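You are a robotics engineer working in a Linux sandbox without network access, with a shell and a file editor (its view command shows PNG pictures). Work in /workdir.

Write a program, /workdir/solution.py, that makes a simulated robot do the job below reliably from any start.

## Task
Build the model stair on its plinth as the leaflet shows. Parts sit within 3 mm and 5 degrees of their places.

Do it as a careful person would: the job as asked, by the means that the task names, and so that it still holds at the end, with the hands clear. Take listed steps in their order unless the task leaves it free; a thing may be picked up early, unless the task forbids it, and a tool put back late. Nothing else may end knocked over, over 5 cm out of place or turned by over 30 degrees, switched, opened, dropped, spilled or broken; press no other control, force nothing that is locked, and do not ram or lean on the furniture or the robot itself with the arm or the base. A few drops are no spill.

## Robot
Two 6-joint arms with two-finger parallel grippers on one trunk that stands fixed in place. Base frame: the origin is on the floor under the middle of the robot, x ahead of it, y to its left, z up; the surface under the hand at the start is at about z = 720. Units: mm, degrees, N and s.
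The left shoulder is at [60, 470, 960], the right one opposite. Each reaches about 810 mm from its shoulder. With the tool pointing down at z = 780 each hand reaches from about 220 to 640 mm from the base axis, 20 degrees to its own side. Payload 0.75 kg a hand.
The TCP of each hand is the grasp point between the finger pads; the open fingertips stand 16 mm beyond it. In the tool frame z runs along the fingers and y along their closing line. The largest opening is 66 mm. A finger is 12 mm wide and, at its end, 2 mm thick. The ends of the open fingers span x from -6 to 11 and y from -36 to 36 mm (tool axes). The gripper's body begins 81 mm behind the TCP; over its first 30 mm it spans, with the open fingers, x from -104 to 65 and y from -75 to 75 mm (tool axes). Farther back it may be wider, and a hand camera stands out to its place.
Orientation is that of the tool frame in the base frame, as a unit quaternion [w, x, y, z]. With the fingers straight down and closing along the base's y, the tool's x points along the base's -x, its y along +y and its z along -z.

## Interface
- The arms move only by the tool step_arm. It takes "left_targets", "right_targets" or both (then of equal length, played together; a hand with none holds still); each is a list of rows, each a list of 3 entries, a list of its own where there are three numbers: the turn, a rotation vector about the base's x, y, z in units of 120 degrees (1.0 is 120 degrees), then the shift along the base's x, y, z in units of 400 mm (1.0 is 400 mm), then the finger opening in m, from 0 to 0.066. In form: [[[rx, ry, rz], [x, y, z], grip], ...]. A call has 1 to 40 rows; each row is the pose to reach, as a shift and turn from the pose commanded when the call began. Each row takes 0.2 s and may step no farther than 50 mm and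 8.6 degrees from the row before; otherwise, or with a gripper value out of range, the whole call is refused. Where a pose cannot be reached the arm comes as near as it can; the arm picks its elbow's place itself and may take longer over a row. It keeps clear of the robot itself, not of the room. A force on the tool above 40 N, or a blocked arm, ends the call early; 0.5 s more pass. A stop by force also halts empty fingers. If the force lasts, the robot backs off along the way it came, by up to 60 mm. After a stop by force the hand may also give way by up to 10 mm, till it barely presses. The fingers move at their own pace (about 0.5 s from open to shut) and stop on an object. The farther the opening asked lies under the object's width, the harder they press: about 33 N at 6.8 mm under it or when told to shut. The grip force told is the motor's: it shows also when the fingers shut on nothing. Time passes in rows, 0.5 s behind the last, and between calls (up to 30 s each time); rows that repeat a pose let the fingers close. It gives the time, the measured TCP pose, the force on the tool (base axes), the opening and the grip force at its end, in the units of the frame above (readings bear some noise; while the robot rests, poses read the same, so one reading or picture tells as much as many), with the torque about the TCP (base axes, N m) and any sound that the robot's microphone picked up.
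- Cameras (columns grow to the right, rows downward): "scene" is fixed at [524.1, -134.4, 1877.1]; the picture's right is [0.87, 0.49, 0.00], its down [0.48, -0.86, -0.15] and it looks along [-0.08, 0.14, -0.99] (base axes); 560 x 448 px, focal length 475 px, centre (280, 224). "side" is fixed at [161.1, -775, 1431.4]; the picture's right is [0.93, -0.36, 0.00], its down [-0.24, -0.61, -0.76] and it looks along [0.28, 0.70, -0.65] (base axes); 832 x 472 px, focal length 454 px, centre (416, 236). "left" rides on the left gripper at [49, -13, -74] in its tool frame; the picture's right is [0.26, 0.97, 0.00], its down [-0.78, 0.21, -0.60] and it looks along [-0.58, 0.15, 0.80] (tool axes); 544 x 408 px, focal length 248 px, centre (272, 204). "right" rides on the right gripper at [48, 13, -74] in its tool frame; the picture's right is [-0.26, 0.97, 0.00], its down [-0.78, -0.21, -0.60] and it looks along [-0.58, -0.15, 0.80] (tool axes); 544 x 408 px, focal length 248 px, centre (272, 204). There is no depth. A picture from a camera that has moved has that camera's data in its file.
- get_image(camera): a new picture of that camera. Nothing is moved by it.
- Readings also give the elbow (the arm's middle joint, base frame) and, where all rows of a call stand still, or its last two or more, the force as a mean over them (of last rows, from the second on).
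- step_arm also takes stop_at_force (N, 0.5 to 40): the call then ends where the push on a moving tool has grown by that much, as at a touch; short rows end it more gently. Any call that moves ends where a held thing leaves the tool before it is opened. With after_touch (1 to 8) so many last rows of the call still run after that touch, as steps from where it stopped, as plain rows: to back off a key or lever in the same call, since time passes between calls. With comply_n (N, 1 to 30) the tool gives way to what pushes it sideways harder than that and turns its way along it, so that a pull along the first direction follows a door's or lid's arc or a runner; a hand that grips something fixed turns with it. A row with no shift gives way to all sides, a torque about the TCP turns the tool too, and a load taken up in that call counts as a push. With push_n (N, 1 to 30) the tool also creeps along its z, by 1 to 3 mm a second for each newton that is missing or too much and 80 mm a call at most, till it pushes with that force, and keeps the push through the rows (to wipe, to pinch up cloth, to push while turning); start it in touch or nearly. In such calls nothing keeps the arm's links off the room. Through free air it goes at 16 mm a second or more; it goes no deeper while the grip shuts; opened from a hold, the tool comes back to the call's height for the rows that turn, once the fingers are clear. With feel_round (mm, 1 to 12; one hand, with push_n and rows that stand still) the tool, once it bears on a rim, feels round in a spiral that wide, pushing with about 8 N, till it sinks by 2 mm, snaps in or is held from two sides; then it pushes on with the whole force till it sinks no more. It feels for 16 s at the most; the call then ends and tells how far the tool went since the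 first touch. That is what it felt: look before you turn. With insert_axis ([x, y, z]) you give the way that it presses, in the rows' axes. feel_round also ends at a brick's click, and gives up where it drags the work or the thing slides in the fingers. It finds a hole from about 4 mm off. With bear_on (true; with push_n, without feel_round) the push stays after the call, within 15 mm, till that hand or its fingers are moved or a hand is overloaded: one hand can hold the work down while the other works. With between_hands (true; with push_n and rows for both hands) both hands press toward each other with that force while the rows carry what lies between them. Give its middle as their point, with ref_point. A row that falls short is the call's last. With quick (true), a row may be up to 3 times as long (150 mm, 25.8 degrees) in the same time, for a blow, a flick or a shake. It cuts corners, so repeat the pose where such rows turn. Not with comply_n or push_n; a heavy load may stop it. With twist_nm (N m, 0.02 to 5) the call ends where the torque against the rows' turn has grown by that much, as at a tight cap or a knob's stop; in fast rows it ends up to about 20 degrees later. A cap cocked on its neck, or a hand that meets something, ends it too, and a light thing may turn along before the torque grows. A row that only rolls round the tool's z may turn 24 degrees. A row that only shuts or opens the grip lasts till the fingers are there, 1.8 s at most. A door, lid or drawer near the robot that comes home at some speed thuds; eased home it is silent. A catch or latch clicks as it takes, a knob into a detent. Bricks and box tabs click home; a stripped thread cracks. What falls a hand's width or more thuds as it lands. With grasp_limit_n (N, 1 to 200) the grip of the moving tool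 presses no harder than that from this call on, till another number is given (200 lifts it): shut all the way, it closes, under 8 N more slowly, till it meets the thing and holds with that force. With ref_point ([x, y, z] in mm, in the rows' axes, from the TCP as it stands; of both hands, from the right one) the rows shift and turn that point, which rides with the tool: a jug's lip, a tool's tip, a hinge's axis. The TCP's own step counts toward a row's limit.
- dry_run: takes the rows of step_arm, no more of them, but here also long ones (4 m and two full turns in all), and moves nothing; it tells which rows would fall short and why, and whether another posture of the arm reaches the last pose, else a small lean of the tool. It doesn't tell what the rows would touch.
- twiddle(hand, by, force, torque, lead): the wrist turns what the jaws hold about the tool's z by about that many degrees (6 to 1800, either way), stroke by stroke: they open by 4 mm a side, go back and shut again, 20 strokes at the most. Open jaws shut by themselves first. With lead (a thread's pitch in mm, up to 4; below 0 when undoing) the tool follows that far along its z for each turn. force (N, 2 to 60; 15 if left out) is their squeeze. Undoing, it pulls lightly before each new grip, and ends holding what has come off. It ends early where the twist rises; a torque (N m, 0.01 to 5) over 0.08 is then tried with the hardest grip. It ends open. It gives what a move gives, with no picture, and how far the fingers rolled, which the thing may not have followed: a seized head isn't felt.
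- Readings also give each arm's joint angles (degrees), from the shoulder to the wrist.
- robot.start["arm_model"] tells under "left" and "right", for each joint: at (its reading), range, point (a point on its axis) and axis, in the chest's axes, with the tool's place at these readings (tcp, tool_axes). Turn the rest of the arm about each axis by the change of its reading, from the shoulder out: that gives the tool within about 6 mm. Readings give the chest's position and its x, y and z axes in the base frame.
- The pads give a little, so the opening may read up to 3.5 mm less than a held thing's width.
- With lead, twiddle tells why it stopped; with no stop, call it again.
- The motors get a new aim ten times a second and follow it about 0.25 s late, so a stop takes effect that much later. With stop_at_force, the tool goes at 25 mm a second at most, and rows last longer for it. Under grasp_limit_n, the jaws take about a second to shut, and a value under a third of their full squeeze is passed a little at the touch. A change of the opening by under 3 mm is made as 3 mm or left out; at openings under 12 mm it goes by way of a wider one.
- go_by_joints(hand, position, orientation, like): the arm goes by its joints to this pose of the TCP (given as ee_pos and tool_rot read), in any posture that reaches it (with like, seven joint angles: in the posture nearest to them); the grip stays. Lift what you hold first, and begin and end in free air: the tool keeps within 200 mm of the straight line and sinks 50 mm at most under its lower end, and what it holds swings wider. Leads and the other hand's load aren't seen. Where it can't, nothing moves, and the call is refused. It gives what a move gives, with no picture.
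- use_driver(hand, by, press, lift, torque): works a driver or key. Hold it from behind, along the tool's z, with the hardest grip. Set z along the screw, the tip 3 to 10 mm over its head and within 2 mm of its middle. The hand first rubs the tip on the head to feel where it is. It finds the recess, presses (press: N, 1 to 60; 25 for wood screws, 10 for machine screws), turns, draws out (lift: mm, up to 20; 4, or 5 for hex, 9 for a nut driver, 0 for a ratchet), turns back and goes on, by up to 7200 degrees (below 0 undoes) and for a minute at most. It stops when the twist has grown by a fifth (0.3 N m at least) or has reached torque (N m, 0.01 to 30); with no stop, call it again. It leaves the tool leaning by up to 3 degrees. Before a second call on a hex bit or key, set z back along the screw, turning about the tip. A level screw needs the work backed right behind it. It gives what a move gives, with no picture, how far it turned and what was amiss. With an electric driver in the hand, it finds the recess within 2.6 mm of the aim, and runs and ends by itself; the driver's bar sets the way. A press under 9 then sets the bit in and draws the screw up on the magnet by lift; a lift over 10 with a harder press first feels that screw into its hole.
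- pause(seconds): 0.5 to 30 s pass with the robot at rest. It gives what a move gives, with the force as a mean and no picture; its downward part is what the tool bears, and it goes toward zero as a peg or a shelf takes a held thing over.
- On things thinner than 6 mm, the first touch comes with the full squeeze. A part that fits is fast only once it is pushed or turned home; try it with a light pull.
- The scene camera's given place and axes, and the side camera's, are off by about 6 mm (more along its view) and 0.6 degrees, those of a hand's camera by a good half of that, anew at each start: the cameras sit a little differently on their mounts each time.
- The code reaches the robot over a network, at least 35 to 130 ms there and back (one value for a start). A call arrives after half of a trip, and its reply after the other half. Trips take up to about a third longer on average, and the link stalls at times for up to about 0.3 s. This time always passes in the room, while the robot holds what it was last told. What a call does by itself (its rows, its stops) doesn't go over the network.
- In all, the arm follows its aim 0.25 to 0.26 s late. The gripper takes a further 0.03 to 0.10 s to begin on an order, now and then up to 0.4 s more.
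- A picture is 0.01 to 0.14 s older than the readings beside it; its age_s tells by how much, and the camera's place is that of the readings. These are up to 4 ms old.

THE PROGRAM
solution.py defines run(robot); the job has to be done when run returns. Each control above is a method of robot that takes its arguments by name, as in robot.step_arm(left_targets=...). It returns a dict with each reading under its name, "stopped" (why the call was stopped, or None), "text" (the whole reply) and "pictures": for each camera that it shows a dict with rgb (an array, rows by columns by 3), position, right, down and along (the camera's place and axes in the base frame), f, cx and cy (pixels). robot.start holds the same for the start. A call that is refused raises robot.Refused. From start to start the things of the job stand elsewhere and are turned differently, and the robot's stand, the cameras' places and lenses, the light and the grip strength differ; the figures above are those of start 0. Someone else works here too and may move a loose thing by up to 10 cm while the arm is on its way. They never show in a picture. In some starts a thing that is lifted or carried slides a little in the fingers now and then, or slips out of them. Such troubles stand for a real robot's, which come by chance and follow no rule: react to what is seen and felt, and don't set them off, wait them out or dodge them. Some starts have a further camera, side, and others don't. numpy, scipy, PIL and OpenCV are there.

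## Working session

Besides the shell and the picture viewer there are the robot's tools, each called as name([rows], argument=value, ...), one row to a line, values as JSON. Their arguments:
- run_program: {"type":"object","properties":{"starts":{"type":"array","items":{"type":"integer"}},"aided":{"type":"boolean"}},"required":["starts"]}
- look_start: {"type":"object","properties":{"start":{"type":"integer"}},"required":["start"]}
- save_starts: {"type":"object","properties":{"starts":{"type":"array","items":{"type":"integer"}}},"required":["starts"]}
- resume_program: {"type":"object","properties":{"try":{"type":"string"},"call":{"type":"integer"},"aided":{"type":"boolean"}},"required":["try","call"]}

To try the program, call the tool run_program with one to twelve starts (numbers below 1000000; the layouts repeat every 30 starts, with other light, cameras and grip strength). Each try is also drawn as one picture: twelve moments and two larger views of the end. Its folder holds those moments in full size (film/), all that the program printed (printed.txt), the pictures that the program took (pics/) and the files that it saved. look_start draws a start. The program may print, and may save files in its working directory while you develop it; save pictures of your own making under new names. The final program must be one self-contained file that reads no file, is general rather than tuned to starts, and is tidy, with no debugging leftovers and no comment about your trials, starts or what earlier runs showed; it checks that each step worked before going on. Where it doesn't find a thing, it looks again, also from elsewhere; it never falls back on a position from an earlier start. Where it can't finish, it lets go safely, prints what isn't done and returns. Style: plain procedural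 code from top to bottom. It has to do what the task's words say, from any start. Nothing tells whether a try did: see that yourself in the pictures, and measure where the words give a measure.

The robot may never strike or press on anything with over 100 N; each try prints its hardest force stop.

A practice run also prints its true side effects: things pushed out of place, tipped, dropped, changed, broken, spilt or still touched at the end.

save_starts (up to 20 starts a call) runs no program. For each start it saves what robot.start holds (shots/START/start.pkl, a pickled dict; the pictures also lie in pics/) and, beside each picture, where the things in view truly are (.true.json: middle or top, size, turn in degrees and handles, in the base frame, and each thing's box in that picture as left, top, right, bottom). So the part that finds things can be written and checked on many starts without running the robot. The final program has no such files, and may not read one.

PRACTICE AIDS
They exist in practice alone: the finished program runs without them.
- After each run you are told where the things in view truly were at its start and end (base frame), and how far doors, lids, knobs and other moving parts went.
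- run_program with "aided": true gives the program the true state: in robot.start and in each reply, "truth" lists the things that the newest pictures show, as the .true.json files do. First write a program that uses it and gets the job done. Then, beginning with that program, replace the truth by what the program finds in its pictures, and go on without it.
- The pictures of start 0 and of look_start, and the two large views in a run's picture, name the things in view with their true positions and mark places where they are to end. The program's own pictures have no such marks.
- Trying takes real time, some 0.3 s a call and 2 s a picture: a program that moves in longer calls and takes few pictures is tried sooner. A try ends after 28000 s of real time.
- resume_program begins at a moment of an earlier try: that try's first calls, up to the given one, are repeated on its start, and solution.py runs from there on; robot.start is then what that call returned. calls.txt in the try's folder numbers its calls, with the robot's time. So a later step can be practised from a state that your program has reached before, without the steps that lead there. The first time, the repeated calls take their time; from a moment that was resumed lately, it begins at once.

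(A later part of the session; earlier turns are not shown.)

View /workdir/tmp/m0.png

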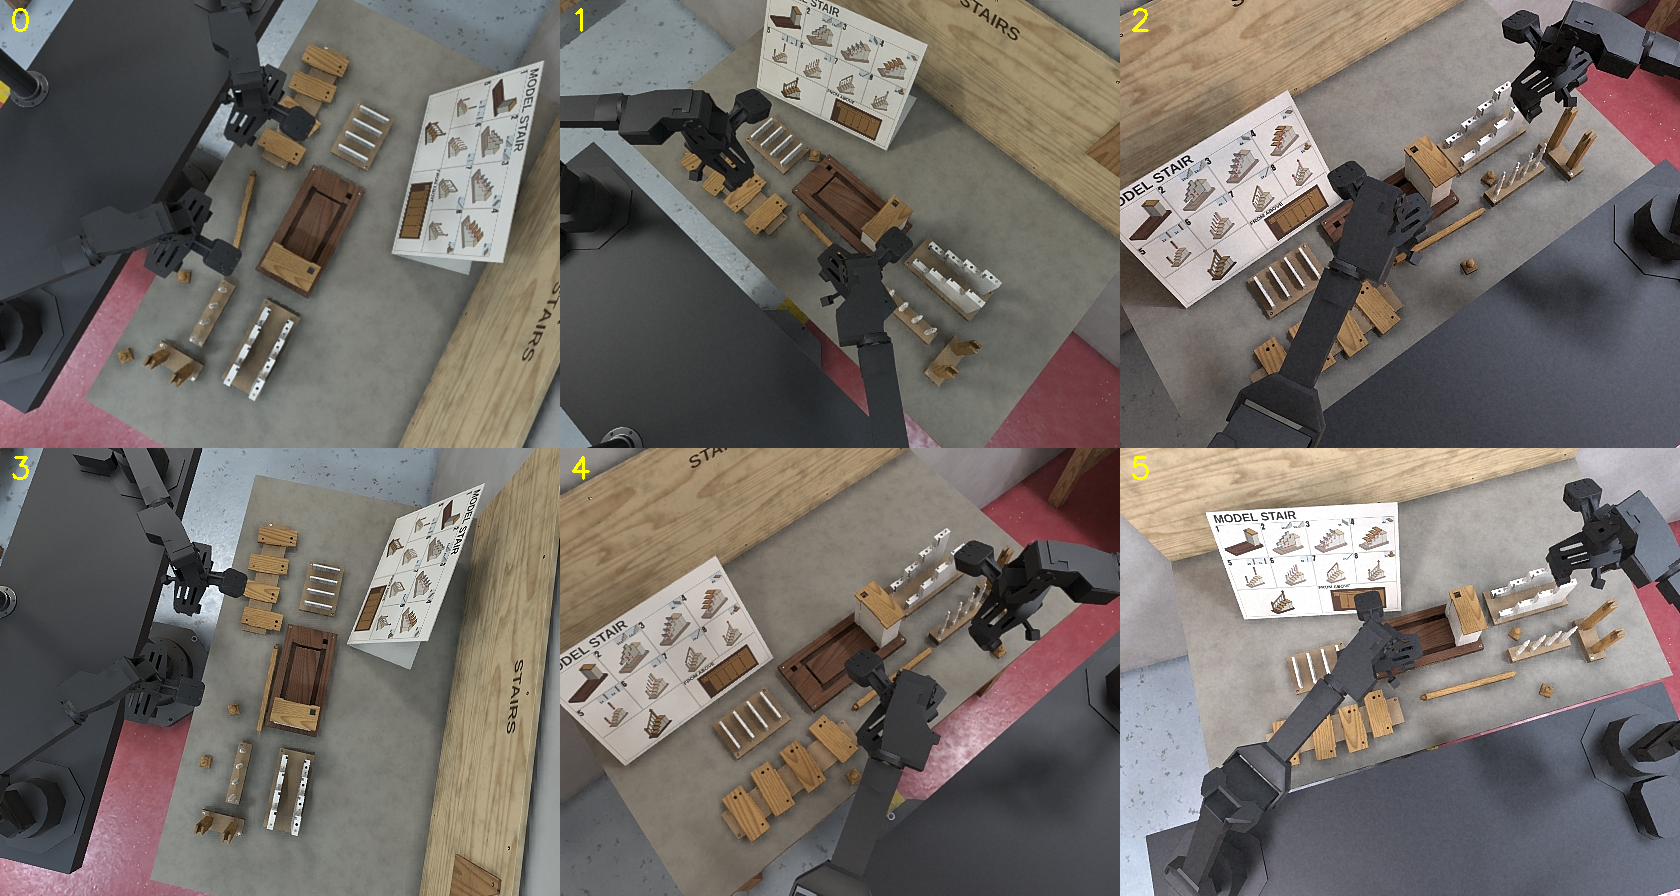

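View /workdir/tmp/m1.png

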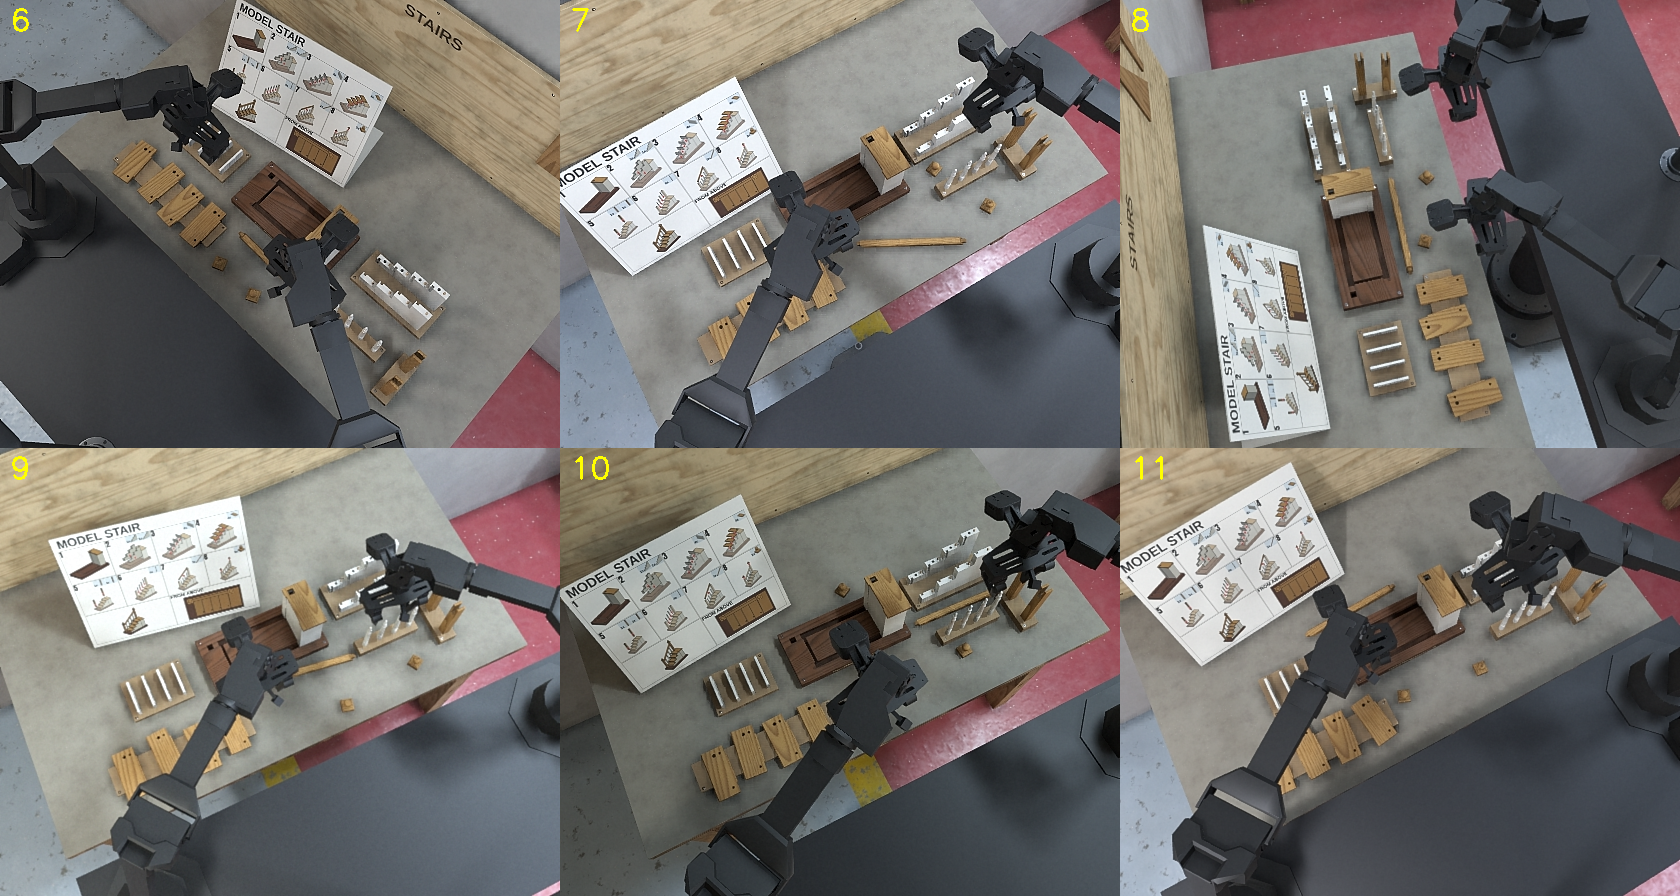

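```bash
cd /workdir; cat > tmp/tr.py <<'E'
import json,glob
for s in range(30):
    T={}
    for f in glob.glob(f'shots/{s}/pics/*.true.json'):
        for t in json.load(open(f))['things']:
            T[(t['name'],tuple(t['centre']))]=t
    out=f'{s}: '
    for n in ['plain string','bored string','riser','tread','spindle','handrail','short newel post']:
        out+=n[:5]+' '+' '.join('(%d,%d,%d)'%(t['centre'][0],t['centre'][1],t['yaw']) for k,t in sorted(T.items(),key=lambda kv:kv[0][1][1]) if k[0]==n)+' '
    print(out, set(t['foot_top_z'][0] for t in T.values() if t['name']=='handrail'))
E
python3 tmp/tr.py
```

```text
0: plain (515,-260,-90) bored (575,-260,-90) riser (515,258,-90) (515,296,-90) (515,334,-90) (515,372,-90) tread (352,190,-90) (350,278,-103) (345,366,-84) (340,444,-86) spind (405,-305,-90) (405,-265,-90) (405,-225,-90) (405,-185,-90) handr (357,-18,-74) short (357,-380,-90)  {720.0}
1: plain (515,-260,-90) bored (575,-260,-90) riser (515,258,-90) (515,296,-90) (515,334,-90) (515,372,-90) tread (352,191,-90) (356,273,-88) (347,353,-83) (352,443,-90) spind (405,-305,-90) (405,-265,-90) (405,-225,-90) (405,-185,-90) handr (408,10,-93) short (357,-380,-90)  {720.0}
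2: plain (465,-360,-90) bored (525,-360,-90) riser (465,158,-90) (465,196,-90) (465,234,-90) (465,272,-90) tread (302,96,-85) (302,174,-90) (311,250,-92) (316,328,-90) spind (355,-405,-90) (355,-365,-90) (355,-325,-90) (355,-285,-90) handr (353,-115,-95) short (307,-480,-90)  {720.0}
3: plain (615,-310,-90) bored (675,-310,-90) riser (615,208,-90) (615,246,-90) (615,284,-90) (615,322,-90) tread (467,137,-90) (439,216,-93) (448,302,-86) (454,394,-85) spind (505,-355,-90) (505,-315,-90) (505,-275,-90) (505,-235,-90) handr (528,-53,-89) short (457,-430,-90)  {720.0}
4: plain (565,-360,-90) bored (625,-360,-90) riser (565,158,-90) (565,196,-90) (565,234,-90) (565,272,-90) tread (413,92,-84) (407,185,-91) (409,267,-95) (402,343,-90) spind (455,-405,-90) (455,-365,-90) (455,-325,-90) (455,-285,-90) handr (440,-116,-90) short (407,-480,-90)  {720.0}
5: plain (465,-410,-90) bored (525,-410,-90) riser (465,108,-90) (465,146,-90) (465,184,-90) (465,222,-90) tread (307,52,-91) (289,121,-90) (292,198,-95) (299,290,-93) spind (355,-455,-90) (355,-415,-90) (355,-375,-90) (355,-335,-90) handr (312,-189,-91) short (307,-530,-90)  {720.0}
6: plain (465,-210,-90) bored (525,-210,-90) riser (465,308,-90) (465,346,-90) (465,384,-90) (465,422,-90) tread (301,240,-87) (299,317,-92) (306,395,-93) (301,487,-82) spind (355,-255,-90) (355,-215,-90) (355,-175,-90) (355,-135,-90) handr (344,36,-92) short (307,-330,-90)  {720.0}
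7: plain (515,-410,-90) bored (575,-410,-90) riser (515,108,-90) (515,146,-90) (515,184,-90) (515,222,-90) tread (362,43,-95) (352,124,-90) (354,200,-87) (338,279,-90) spind (405,-455,-90) (405,-415,-90) (405,-375,-90) (405,-335,-90) handr (333,-194,62) short (357,-530,-90)  {720.0}
8: plain (565,-310,-90) bored (625,-310,-90) riser (565,208,-90) (565,246,-90) (565,284,-90) (565,322,-90) tread (402,140,-90) (413,216,-84) (406,296,-91) (392,393,-84) spind (455,-355,-90) (455,-315,-90) (455,-275,-90) (455,-235,-90) handr (460,-43,-92) short (407,-430,-90)  {720.0}
9: plain (515,-260,-90) bored (575,-260,-90) riser (515,258,-90) (515,296,-90) (515,334,-90) (515,372,-90) tread (352,190,-90) (340,270,-89) (361,352,-86) (352,442,-90) spind (405,-305,-90) (405,-265,-90) (405,-225,-90) (405,-185,-90) handr (411,-28,82) short (357,-380,-90)  {720.0}
10: plain (565,-360,-90) bored (625,-360,-90) riser (565,158,-90) (565,196,-90) (565,234,-90) (565,272,-90) tread (393,95,-90) (395,180,-87) (404,259,-95) (388,333,-90) spind (455,-405,-90) (455,-365,-90) (455,-325,-90) (455,-285,-90) handr (512,-361,88) short (407,-480,-90)  {720.0}
11: plain (465,-360,-90) bored (525,-360,-90) riser (465,158,-90) (465,196,-90) (465,234,-90) (465,272,-90) tread (302,90,-82) (301,174,-92) (304,253,-88) (305,334,-93) spind (355,-405,-90) (355,-365,-90) (355,-325,-90) (355,-285,-90) handr (577,13,94) short (307,-480,-90)  {720.0}
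12: plain (565,-310,-90) bored (625,-310,-90) riser (565,208,-90) (565,246,-90) (565,284,-90) (565,322,-90) tread (402,140,-90) (407,214,-94) (404,308,-92) (417,396,-91) spind (455,-355,-90) (455,-315,-90) (455,-275,-90) (455,-235,-90) handr (435,-64,-87) short (407,-430,-90)  {720.0}
13: plain (465,-360,-90) bored (525,-360,-90) riser (465,158,-90) (465,196,-90) (465,234,-90) (465,272,-90) tread (313,92,-86) (309,175,-89) (294,259,-92) (291,334,-87) spind (355,-405,-90) (355,-365,-90) (355,-325,-90) (355,-285,-90) handr (255,-286,-88) short (307,-480,-90)  {720.0}
14: plain (565,-260,-90) bored (625,-260,-90) riser (565,258,-90) (565,296,-90) (565,334,-90) (565,372,-90) tread (402,190,-90) (407,272,-93) (399,347,-90) (399,444,-97) spind (455,-305,-90) (455,-265,-90) (455,-225,-90) (455,-185,-90) handr (416,-7,-98) short (407,-380,-90)  {720.0}
15: plain (465,-410,-90) bored (525,-410,-90) riser (465,108,-90) (465,146,-90) (465,184,-90) (465,222,-90) tread (302,40,-90) (304,116,-86) (307,200,-86) (302,292,-90) spind (355,-455,-90) (355,-415,-90) (355,-375,-90) (355,-335,-90) handr (345,-161,-95) short (307,-530,-90)  {720.0}
16: plain (515,-360,-90) bored (575,-360,-90) riser (515,158,-90) (515,196,-90) (515,234,-90) (515,272,-90) tread (352,90,-90) (345,168,-92) (354,251,-81) (356,336,-85) spind (405,-405,-90) (405,-365,-90) (405,-325,-90) (405,-285,-90) handr (404,-98,-93) short (357,-480,-90)  {720.0}
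17: plain (465,-260,-90) bored (525,-260,-90) riser (465,258,-90) (465,296,-90) (465,334,-90) (465,372,-90) tread (302,190,-90) (305,263,-85) (312,358,-85) (301,439,-91) spind (355,-305,-90) (355,-265,-90) (355,-225,-90) (355,-185,-90) handr (321,-19,-87) short (307,-380,-90)  {720.0}
18: plain (565,-260,-90) bored (625,-260,-90) riser (565,258,-90) (565,296,-90) (565,334,-90) (565,372,-90) tread (402,190,-90) (413,264,-91) (391,348,-88) (396,427,-89) spind (455,-305,-90) (455,-265,-90) (455,-225,-90) (455,-185,-90) handr (574,-142,-1) short (407,-380,-90)  {720.0}
19: plain (465,-210,-90) bored (525,-210,-90) riser (465,308,-90) (465,346,-90) (465,384,-90) (465,422,-90) tread (302,240,-90) (312,332,-87) (301,405,-89) (315,479,-90) spind (355,-255,-90) (355,-215,-90) (355,-175,-90) (355,-135,-90) handr (340,32,92) short (307,-330,-90)  {720.0}
20: plain (465,-310,-90) bored (525,-310,-90) riser (465,208,-90) (465,246,-90) (465,284,-90) (465,322,-90) tread (291,139,-93) (309,224,-102) (302,308,-90) (311,388,-90) spind (355,-355,-90) (355,-315,-90) (355,-275,-90) (355,-235,-90) handr (366,-59,-91) short (307,-430,-90)  {720.0}
21: plain (465,-210,-90) bored (525,-210,-90) riser (465,308,-90) (465,346,-90) (465,384,-90) (465,422,-90) tread (303,247,-83) (305,325,-88) (299,416,-84) (289,494,-92) spind (355,-255,-90) (355,-215,-90) (355,-175,-90) (355,-135,-90) handr (362,34,-89) short (307,-330,-90)  {720.0}
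22: plain (515,-310,-90) bored (575,-310,-90) riser (515,208,-90) (515,246,-90) (515,284,-90) (515,322,-90) tread (366,141,-89) (361,217,-85) (346,299,-87) (352,392,-90) spind (405,-355,-90) (405,-315,-90) (405,-275,-90) (405,-235,-90) handr (389,-68,73) short (357,-430,-90)  {720.0}
23: plain (515,-360,-90) bored (575,-360,-90) riser (515,158,-90) (515,196,-90) (515,234,-90) (515,272,-90) tread (352,90,-90) (360,161,-88) (362,249,-94) (357,337,-90) spind (405,-405,-90) (405,-365,-90) (405,-325,-90) (405,-285,-90) handr (309,-145,75) short (357,-480,-90)  {720.0}
24: plain (465,-210,-90) bored (525,-210,-90) riser (465,308,-90) (465,346,-90) (465,384,-90) (465,422,-90) tread (303,246,-97) (302,326,-91) (302,408,-90) (303,491,-99) spind (355,-255,-90) (355,-215,-90) (355,-175,-90) (355,-135,-90) handr (608,30,81) short (307,-330,-90)  {720.0}
25: plain (565,-310,-90) bored (625,-310,-90) riser (565,208,-90) (565,246,-90) (565,284,-90) (565,322,-90) tread (416,145,-89) (400,229,-96) (391,305,-91) (393,389,-94) spind (455,-355,-90) (455,-315,-90) (455,-275,-90) (455,-235,-90) handr (439,-56,-97) short (407,-430,-90)  {720.0}
26: plain (515,-260,-90) bored (575,-260,-90) riser (515,258,-90) (515,296,-90) (515,334,-90) (515,372,-90) tread (342,193,-85) (342,276,-91) (343,361,-82) (359,442,-92) spind (405,-305,-90) (405,-265,-90) (405,-225,-90) (405,-185,-90) handr (611,57,-95) short (357,-380,-90)  {720.0}
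27: plain (465,-310,-90) bored (525,-310,-90) riser (465,208,-90) (465,246,-90) (465,284,-90) (465,322,-90) tread (299,140,-94) (293,216,-93) (311,308,-86) (311,387,-85) spind (355,-355,-90) (355,-315,-90) (355,-275,-90) (355,-235,-90) handr (300,-30,111) short (307,-430,-90)  {720.0}
28: plain (465,-360,-90) bored (525,-360,-90) riser (465,158,-90) (465,196,-90) (465,234,-90) (465,272,-90) tread (302,90,-90) (305,172,-83) (305,254,-93) (296,342,-90) spind (355,-405,-90) (355,-365,-90) (355,-325,-90) (355,-285,-90) handr (359,-112,-85) short (307,-480,-90)  {720.0}
29: plain (465,-210,-90) bored (525,-210,-90) riser (465,308,-90) (465,346,-90) (465,384,-90) (465,422,-90) tread (301,242,-87) (302,324,-90) (309,401,-86) (302,485,-90) spind (355,-255,-90) (355,-215,-90) (355,-175,-90) (355,-135,-90) handr (399,-71,-2) short (307,-330,-90)  {720.0}
```

```bash
cd /workdir; cat > tmp/mont2.py <<'E'
import pickle,numpy as np,cv2,json,glob
from PIL import Image
ims=[]
for s in [2,3,8,9,13,15]:
    d=pickle.load(open(f'shots/{s}/start.pkl','rb'))
    p=d['pictures']
    im=p['side']['rgb'].copy()
    cv2.putText(im,str(s),(10,30),0,1,(255,255,0),2)
    ims.append(im)
Image.fromarray(np.vstack([np.hstack(ims[i:i+2]) for i in (0,2,4)])).save('tmp/a.png')
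E
python3 tmp/mont2.py
```

```text
(no output)
```

View /workdir/tmp/a.png

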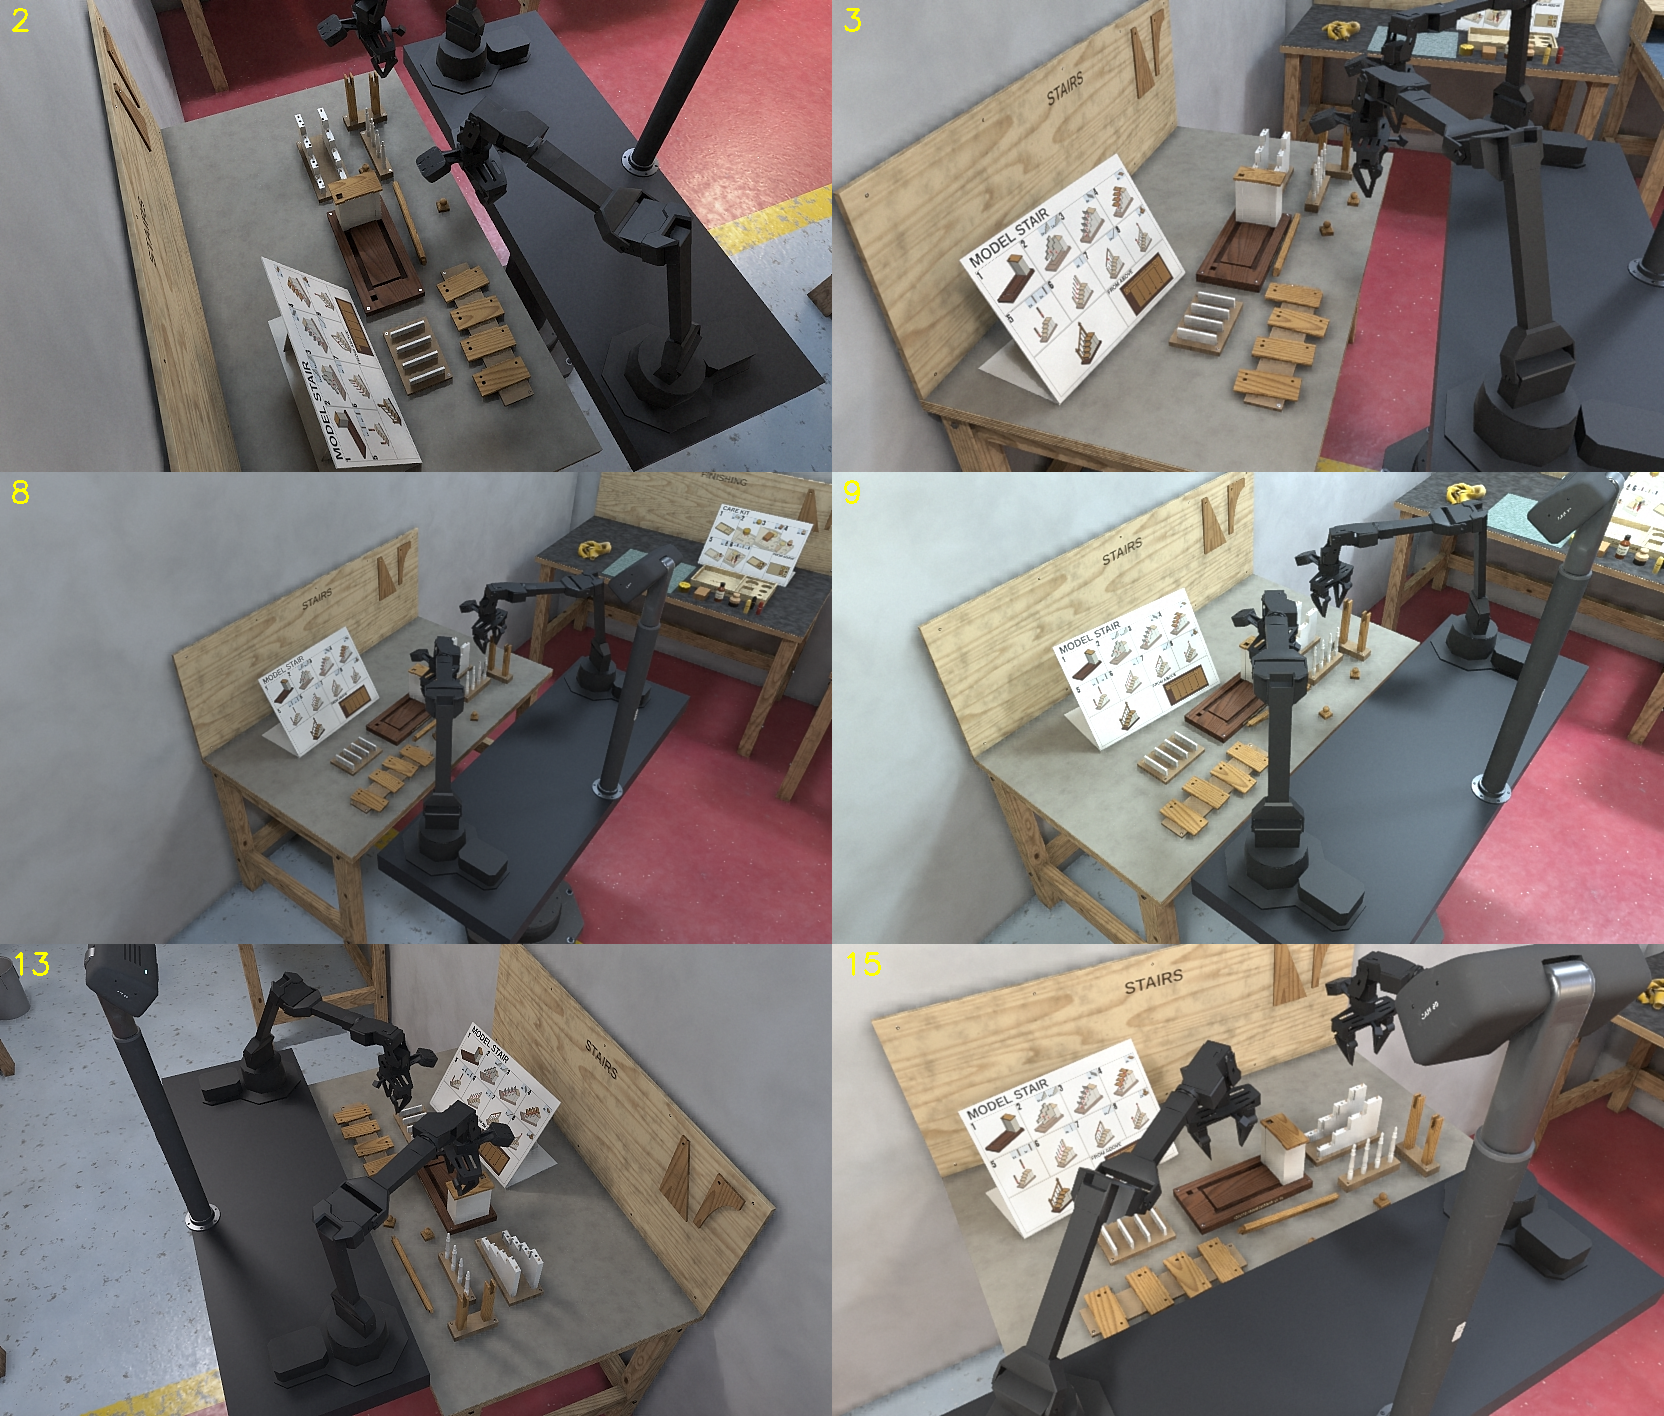

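```bash
cd /workdir; cat > tmp/bp.py <<'E'
import pickle,numpy as np
d=pickle.load(open('shots/0/start.pkl','rb'))
def ray(c,u,v):
    r=c['along']+c['right']*(u-c['cx'])/c['f']+c['down']*(v-c['cy'])/c['f'];return c['position'],r/np.linalg.norm(r)
def tri(a,b):
    A=np.zeros((3,3));B=np.zeros(3)
    for o,r in (a,b):
        M=np.eye(3)-np.outer(r,r);A+=M;B+=M@o
    return np.linalg.solve(A,B)
sc=d['pictures']['scene'];sd=d['pictures']['side']
for uv in [(430,95),(393,253)]:
    o,r=ray(sc,*uv);print(o+r*(720-o[2])/r[2])
print(tri(ray(sc,543,62),ray(sd,444,37)),tri(ray(sc,503,262),ray(sd,548,82)))
E
python3 tmp/bp.py
cat > xlib.py <<'E'
import numpy as np, pickle, time
from scipy.spatial.transform import Rotation as Rot
DOWN=np.array([[-1.,0,0],[0,1,0],[0,0,-1]])
CAMP={'left':np.array([49.,-13,-74]),'right':np.array([48.,13,-74])}
def qR(q): return Rot.from_quat([q[1],q[2],q[3],q[0]]).as_matrix()
def rv(v): return Rot.from_rotvec(np.radians(v)).as_matrix()
def lg(R): return np.degrees(Rot.from_matrix(R).as_rotvec())
class X:
    def __init__(s,robot):
        s.r=robot; s.last=robot.start; s.cmd={}; s.grip={}; s.log=[]
        for h in ('left','right'):
            s.cmd[h]=s.pose(h); s.grip[h]=66.
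    def pose(s,h): return np.array(s.last[h+'_ee_pos'],float), qR(s.last[h+'_tool_rot'])
    def move(s,h,p=None,R=None,g=None,step=40,astep=7,hold=0,**kw):
        p0,R0=s.cmd[h]
        p=p0 if p is None else np.array(p,float); R=R0 if R is None else R
        if g is not None: s.grip[h]=g
        d=p-p0; w=lg(R@R0.T)
        n=int(max(1,np.ceil(np.linalg.norm(d)/step),np.ceil(np.linalg.norm(w)/astep)))
        rows=[[list(w*k/n/120),list(d*k/n/400),s.grip[h]/1000] for k in list(range(1,n+1))+[n]*hold]
        s.last=s.r.step_arm(**{h+'_targets':rows},**kw)
        s.cmd[h]=(p,R)
        q,Q=s.pose(h)
        print(h,'t',s.last['clock'],'cmd',p.round(1),'err',(q-p).round(1),lg(Q@R.T).round(1),'F',s.last[h+'_ft_force'],'w',s.last[h+'_width'],s.last['stopped'])
        return s.last
    def pic(s,cam,name=None):
        o=s.r.get_image(camera=cam)
        s.log.append((name,cam,o)); 
        return o
    def save(s,f='log.pkl'): pickle.dump(s.log,open(f,'wb'))
E
cat > solution.py <<'E'
import sys,os,time
sys.path.insert(0,'/workdir')
from xlib import *
def run(robot):
    print(os.getcwd(),[a for a in dir(robot) if not a.startswith('_')])
    x=X(robot)
    t=time.time()
    o=x.move('left',[420,300,950],DOWN)
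    print(time.time()-t); print(o['text']); print(o.keys(), o['pictures'].keys())
    t=time.time()
    o=x.pic('left'); print(time.time()-t); print(o['text'],o.keys())
    x.move('left',[560,300,920],rv([0,-15,0])@DOWN); x.pic('left')
    x.move('left',[650,360,930],rv([0,-15,0])@DOWN); x.pic('left')
    x.move('left',[650,260,930],rv([0,-15,0])@DOWN); x.pic('left')
    x.move('left',[650,170,930],rv([0,-15,0])@DOWN); x.pic('left')
    x.save()
E
```

```text
[607.24510181 506.39237501 720.        ]
[711.03478026  96.49171107 720.        ]
[757.42477155 527.62246267 989.92315684] [859.00893821 127.07564353 986.74918874]
```

```bash
cd /workdir; cat >> xlib.py <<'E'
CAMR={'left':np.array([[0.26,0.97,0],[-0.78,0.21,-0.6],[-0.58,0.15,0.8]]).T,'right':np.array([[-0.26,0.97,0],[-0.78,-0.21,-0.6],[-0.58,-0.15,0.8]]).T}
def view(h,target,R,dist):
    return np.array(target,float)-R@CAMR[h][:,2]*dist-R@CAMP[h]
E
cat > solution.py <<'E'
import sys,os,time
sys.path.insert(0,'/workdir')
from xlib import *
def run(robot):
    print(os.getcwd(),[a for a in dir(robot) if not a.startswith('_')])
    x=X(robot)
    t=time.time()
    o=x.move('left',[420,300,950],DOWN)
    print(time.time()-t); print(o['text']); print(o.keys(), o['pictures'].keys())
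    t=time.time()
    o=x.pic('left'); print(time.time()-t); print(o['text'],o.keys())
    A=np.array([607,506,720.]);B=np.array([711,96,720.]);C=np.array([757,528,990.])
    R=rv([0,0,0])@rv([0,-22,0])@DOWN
    P=lambda u,v:A+(B-A)*u+(C-A)*v
    x.move('left',view('left',P(.5,.5),R,260),R,hold=2);x.pic('left')
    for v,us in ((.76,(.125,.375,.625,.875)),(.48,(.875,.625,.375,.125)),(.2,(.25,.75))):
        for u in us:
            x.move('left',view('left',P(u,v),R,140),R,hold=2);x.pic('left')
    x.save()
E
```

```text
(no output)
```

run_program(starts=[0])

```text
start 0: the program ran to its end; ended at 22 s after 24 calls; force stops 0; side effects: none; picture: runs/004_start0/film.png
truly, at the start (base frame, mm): plain string middle [515.0, -260.0, 790.0], turned -90.0 degrees; bored string middle [575.0, -260.0, 790.0], turned -90.0 degrees; riser middle [515.0, 372.0, 739.0], turned -90.0 degrees; tread middle [340.0, 444.0, 732.0], turned -86.0 degrees; spindle middle [405.0, -185.0, 786.0], turned -90.0 degrees; riser middle [515.0, 334.0, 739.0], turned -90.0 degrees; tread middle [345.0, 366.0, 732.0], turned -84.0 degrees; spindle middle [405.0, -225.0, 786.0], turned -90.0 degrees; riser middle [515.0, 296.0, 739.0], turned -90.0 degrees; tread middle [350.0, 278.0, 732.0], turned -103.0 degrees; spindle middle [405.0, -265.0, 786.0], turned -90.0 degrees; riser middle [515.0, 258.0, 739.0], turned -90.0 degrees; tread middle [352.0, 190.0, 732.0], turned -90.0 degrees; spindle middle [405.0, -305.0, 786.0], turned -90.0 degrees; handrail middle [357.0, -18.0, 728.0], turned -74.0 degrees; short newel post middle [357.0, -380.0, 804.0], turned -90.0 degrees
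truly, at the end (base frame, mm): plain string middle [515.0, -260.0, 790.0], turned -90.0 degrees; bored string middle [575.0, -260.0, 790.0], turned -90.0 degrees; riser middle [515.0, 372.0, 739.0], turned -90.0 degrees; tread middle [340.0, 444.0, 732.0], turned -86.0 degrees; spindle middle [405.0, -185.0, 786.0], turned -90.0 degrees; riser middle [515.0, 334.0, 739.0], turned -90.0 degrees; tread middle [345.0, 366.0, 732.0], turned -84.0 degrees; spindle middle [405.0, -225.0, 786.0], turned -90.0 degrees; riser middle [515.0, 296.0, 739.0], turned -90.0 degrees; tread middle [350.0, 278.0, 732.0], turned -103.0 degrees; spindle middle [405.0, -265.0, 786.0], turned -90.0 degrees; riser middle [515.0, 258.0, 739.0], turned -90.0 degrees; tread middle [352.0, 190.0, 732.0], turned -90.0 degrees; spindle middle [405.0, -305.0, 786.0], turned -90.0 degrees; handrail middle [357.0, -18.0, 728.0], turned -74.0 degrees; short newel post middle [357.0, -380.0, 804.0], turned -90.0 degrees
3 -0.1] F [8.4, -3.6, 1.8] w 66.0 None
0.38825154304504395
clock: 1.7
left_ee_pos: [419.4, 299.7, 949.5]
left_tool_rot: [-0.003, 0.001, 1.0, -0.003]
left_ft_force: [8.4, -3.6, 1.8]
left_torque: [0.22, 0.16, -0.05]
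left_width: 66.0
left_finger_force: 0.2
left_joint angles: [25.2, 10.6, 0.0, 97.8, 0.5, 71.9, 24.9]
left_elbow: [163.1, 421.9, 1244.0]
right_ee_pos: [328.7, -127.7, 1016.4]
right_tool_rot: [-0.004, -0.002, 1.0, -0.006]
right_ft_force: [-0.3, -0.4, -0.9]
right_torque: [0.07, -0.11, -0.02]
right_width: 66.0
right_finger_force: 0.0
right_joint angles: [51.9, 15.8, 0.0, 77.4, 0.0, 87.8, 51.7]
right_elbow: [146.1, -360.9, 1232.9]
left joints allow a turn about the tool's z of: [200.0, -150.0]
chest position: [-0.0, -0.0, 960.2]
chest axes: [[1.0, 0.0, 0.0], [0.0, 1.0, 0.0], [0.0, 0.0, 1.0]]
dict_keys(['stopped', 'text', 'clock', 'left_ee_pos', 'left_tool_rot', 'left_ft_force', 'left_torque', 'left_width', 'left_finger_force', 'left_joint angles', 'left_elbow', 'right_ee_pos', 'right_tool_rot', 'right_ft_force', 'right_torque', 'right_width', 'right_finger_force', 'right_joint angles', 'right_elbow', "left joints allow a turn about the tool's z of", 'chest position', 'chest axes', 'pictures']) dict_keys([])
0.32065510749816895
taken dict_keys(['stopped', 'text', 'taken', 'pictures'])
left t 3.9 cmd [589.4 286.  941.1] err [-5.4  0.4 -2.2] [-0.7  0.9 -0.1] F [-13.8, 4.7, -0.8] w 66.0 None
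left t 6.3 cmd [689.9 463.5 948.4] err [-1.1  2.2 -2.3] [-0.9  0.8  0.1] F [-24.4, 0.0, -3.7] w 66.0 None
left t 7.8 cmd [715.9 361.  948.4] err [-9.2 23.  -2.7] [-0.8  0.6 -0.7] F [-14.0, 1.5, -1.5] w 66.0 None
left t 8.8 cmd [741.9 258.5 948.4] err [-33.9 126.5  -3. ] [-0.6  0.5 -0.5] F [-11.8, 2.1, -1.1] w 66.0 None
left t 9.8 cmd [767.9 156.  948.4] err [-60.  223.8  -2.7] [-0.7  0.4 -0.5] F [-7.2, 2.4, 0.8] w 66.0 None
left t 11.7 cmd [725.9 149.8 872.8] err [-62.  223.2 -17.5] [-0.5  1.7 -0.4] F [23.8, -3.6, -4.2] w 66.0 None
left t 13.5 cmd [699.9 252.3 872.8] err [-61.2 223.8 -14.1] [-0.8  1.5 -0.2] F [19.4, 0.4, -3.2] w 66.0 None
left t 15.3 cmd [673.9 354.8 872.8] err [-62.9 222.9 -13.7] [-1.3  1.3 -0.1] F [17.9, 3.5, -3.7] w 66.0 None
left t 17.1 cmd [647.9 457.3 872.8] err [-66.2 220.3  -7.1] [-1.4  0.7 -0.1] F [-10.8, -4.8, -1.7] w 66.0 None
left t 18.9 cmd [618.9 399.9 797.2] err [-63.6 220.2  -4.8] [-1.3  0.6 -0.4] F [10.0, 2.4, -2.2] w 66.0 None
left t 21.3 cmd [670.9 194.9 797.2] err [-65.4 220.2  -1.6] [-0.7  0.3 -0.5] F [-13.8, 0.9, 1.9] w 66.0 None
```

```bash
cd /workdir; ls -R runs/004_start0 | head -80; cat runs/004_start0/calls.txt | cut -c1-300; head -3 runs/004_start0/printed.txt
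```

```text
runs/004_start0:
calls.txt
film
film.png
log.pkl
pics
printed.txt
solution.py

runs/004_start0/film:
00_0s.png
01_0s.png
02_6s.png
03_6s.png
04_6s.png
05_12s.png
06_12s.png
07_17s.png
08_17s.png
09_17s.png
10_22s.png
11_22s.png

runs/004_start0/pics:
000_left.json
000_left.png
000_right.json
000_right.png
000_scene.json
000_scene.png
000_side.json
000_side.png
002_left.json
002_left.png
004_left.json
004_left.png
007_left.json
007_left.png
009_left.json
009_left.png
011_left.json
011_left.png
013_left.json
013_left.png
016_left.json
016_left.png
018_left.json
018_left.png
020_left.json
020_left.png
023_left.json
023_left.png
025_left.json
025_left.png
027_left.json
027_left.png
1 1.7 s step_arm
2 1.9 s get_image
3 3.9 s step_arm
4 4.1 s get_image
5 6.3 s step_arm
6 6.5 s get_image
7 7.8 s step_arm
8 7.9 s get_image
9 8.8 s step_arm
10 8.9 s get_image
11 9.8 s step_arm
12 9.9 s get_image
13 11.7 s step_arm
14 11.8 s get_image
15 13.5 s step_arm
16 13.7 s get_image
17 15.3 s step_arm
18 15.5 s get_image
19 17.1 s step_arm
20 17.3 s get_image
21 18.9 s step_arm
22 19.1 s get_image
23 21.3 s step_arm
24 21.5 s get_image
/workdir/runs/004_start0 ['Refused', 'start']
left t 1.7 cmd [420. 300. 950.] err [-0.6 -0.3 -0.5] [-0.3  0.3 -0.1] F [8.4, -3.6, 1.8] w 66.0 None
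0.38825154304504395
```

View /workdir/runs/004_start0/film.png

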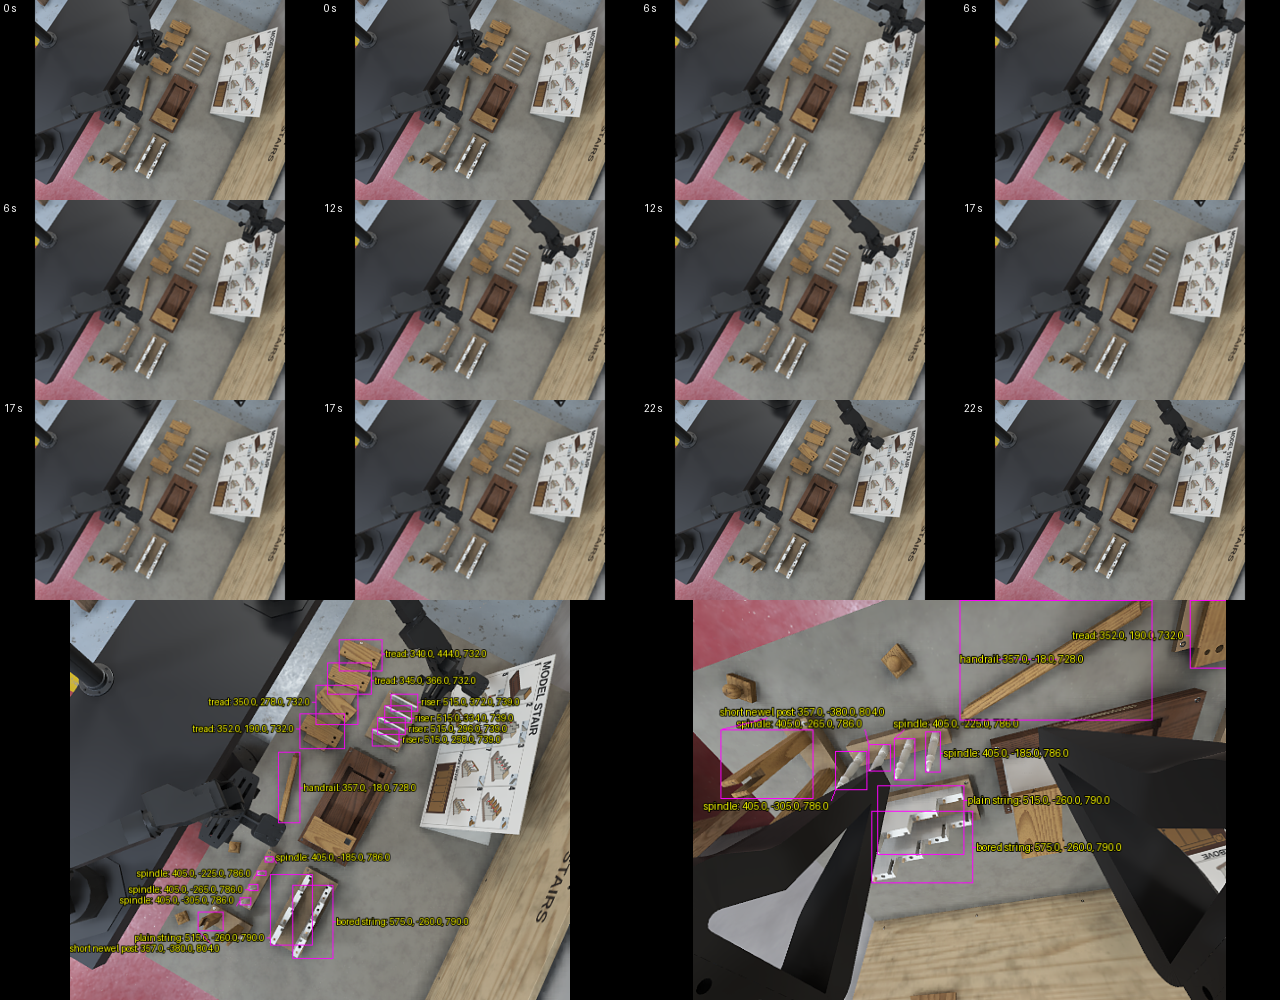

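```bash
cd /workdir; cat > mont.py <<'E'
import sys,numpy as np,cv2
from PIL import Image
def mont(ims,cols,out,scale=1,labels=None):
    ims=[cv2.resize(np.ascontiguousarray(i),None,fx=scale,fy=scale,interpolation=cv2.INTER_CUBIC) if scale!=1 else np.ascontiguousarray(i).copy() for i in ims]
    H=max(i.shape[0] for i in ims);W=max(i.shape[1] for i in ims)
    rows=(len(ims)+cols-1)//cols
    M=np.zeros((H*rows,W*cols,3),np.uint8)
    for k,i in enumerate(ims):
        if labels: cv2.putText(i,str(labels[k]),(4,16),0,.55,(255,255,0),2)
        M[k//cols*H:k//cols*H+i.shape[0],k%cols*W:k%cols*W+i.shape[1]]=i
    Image.fromarray(M).save(out)
if __name__=='__main__':
    cols=int(sys.argv[1]);scale=float(sys.argv[2]);rot=sys.argv[3]=='r'
    fs=sys.argv[4:]
    ims=[np.array(Image.open(f).convert('RGB')) for f in fs]
    if rot: ims=[i[::-1,::-1] for i in ims]
    mont(ims,cols,'/workdir/tmp/a.png',scale,[f.split('/')[-1][:-4] for f in fs])
E
python3 mont.py 2 1.5 r runs/004_start0/pics/0{04,07,09,16}_left.png
```

```text
(no output)
```

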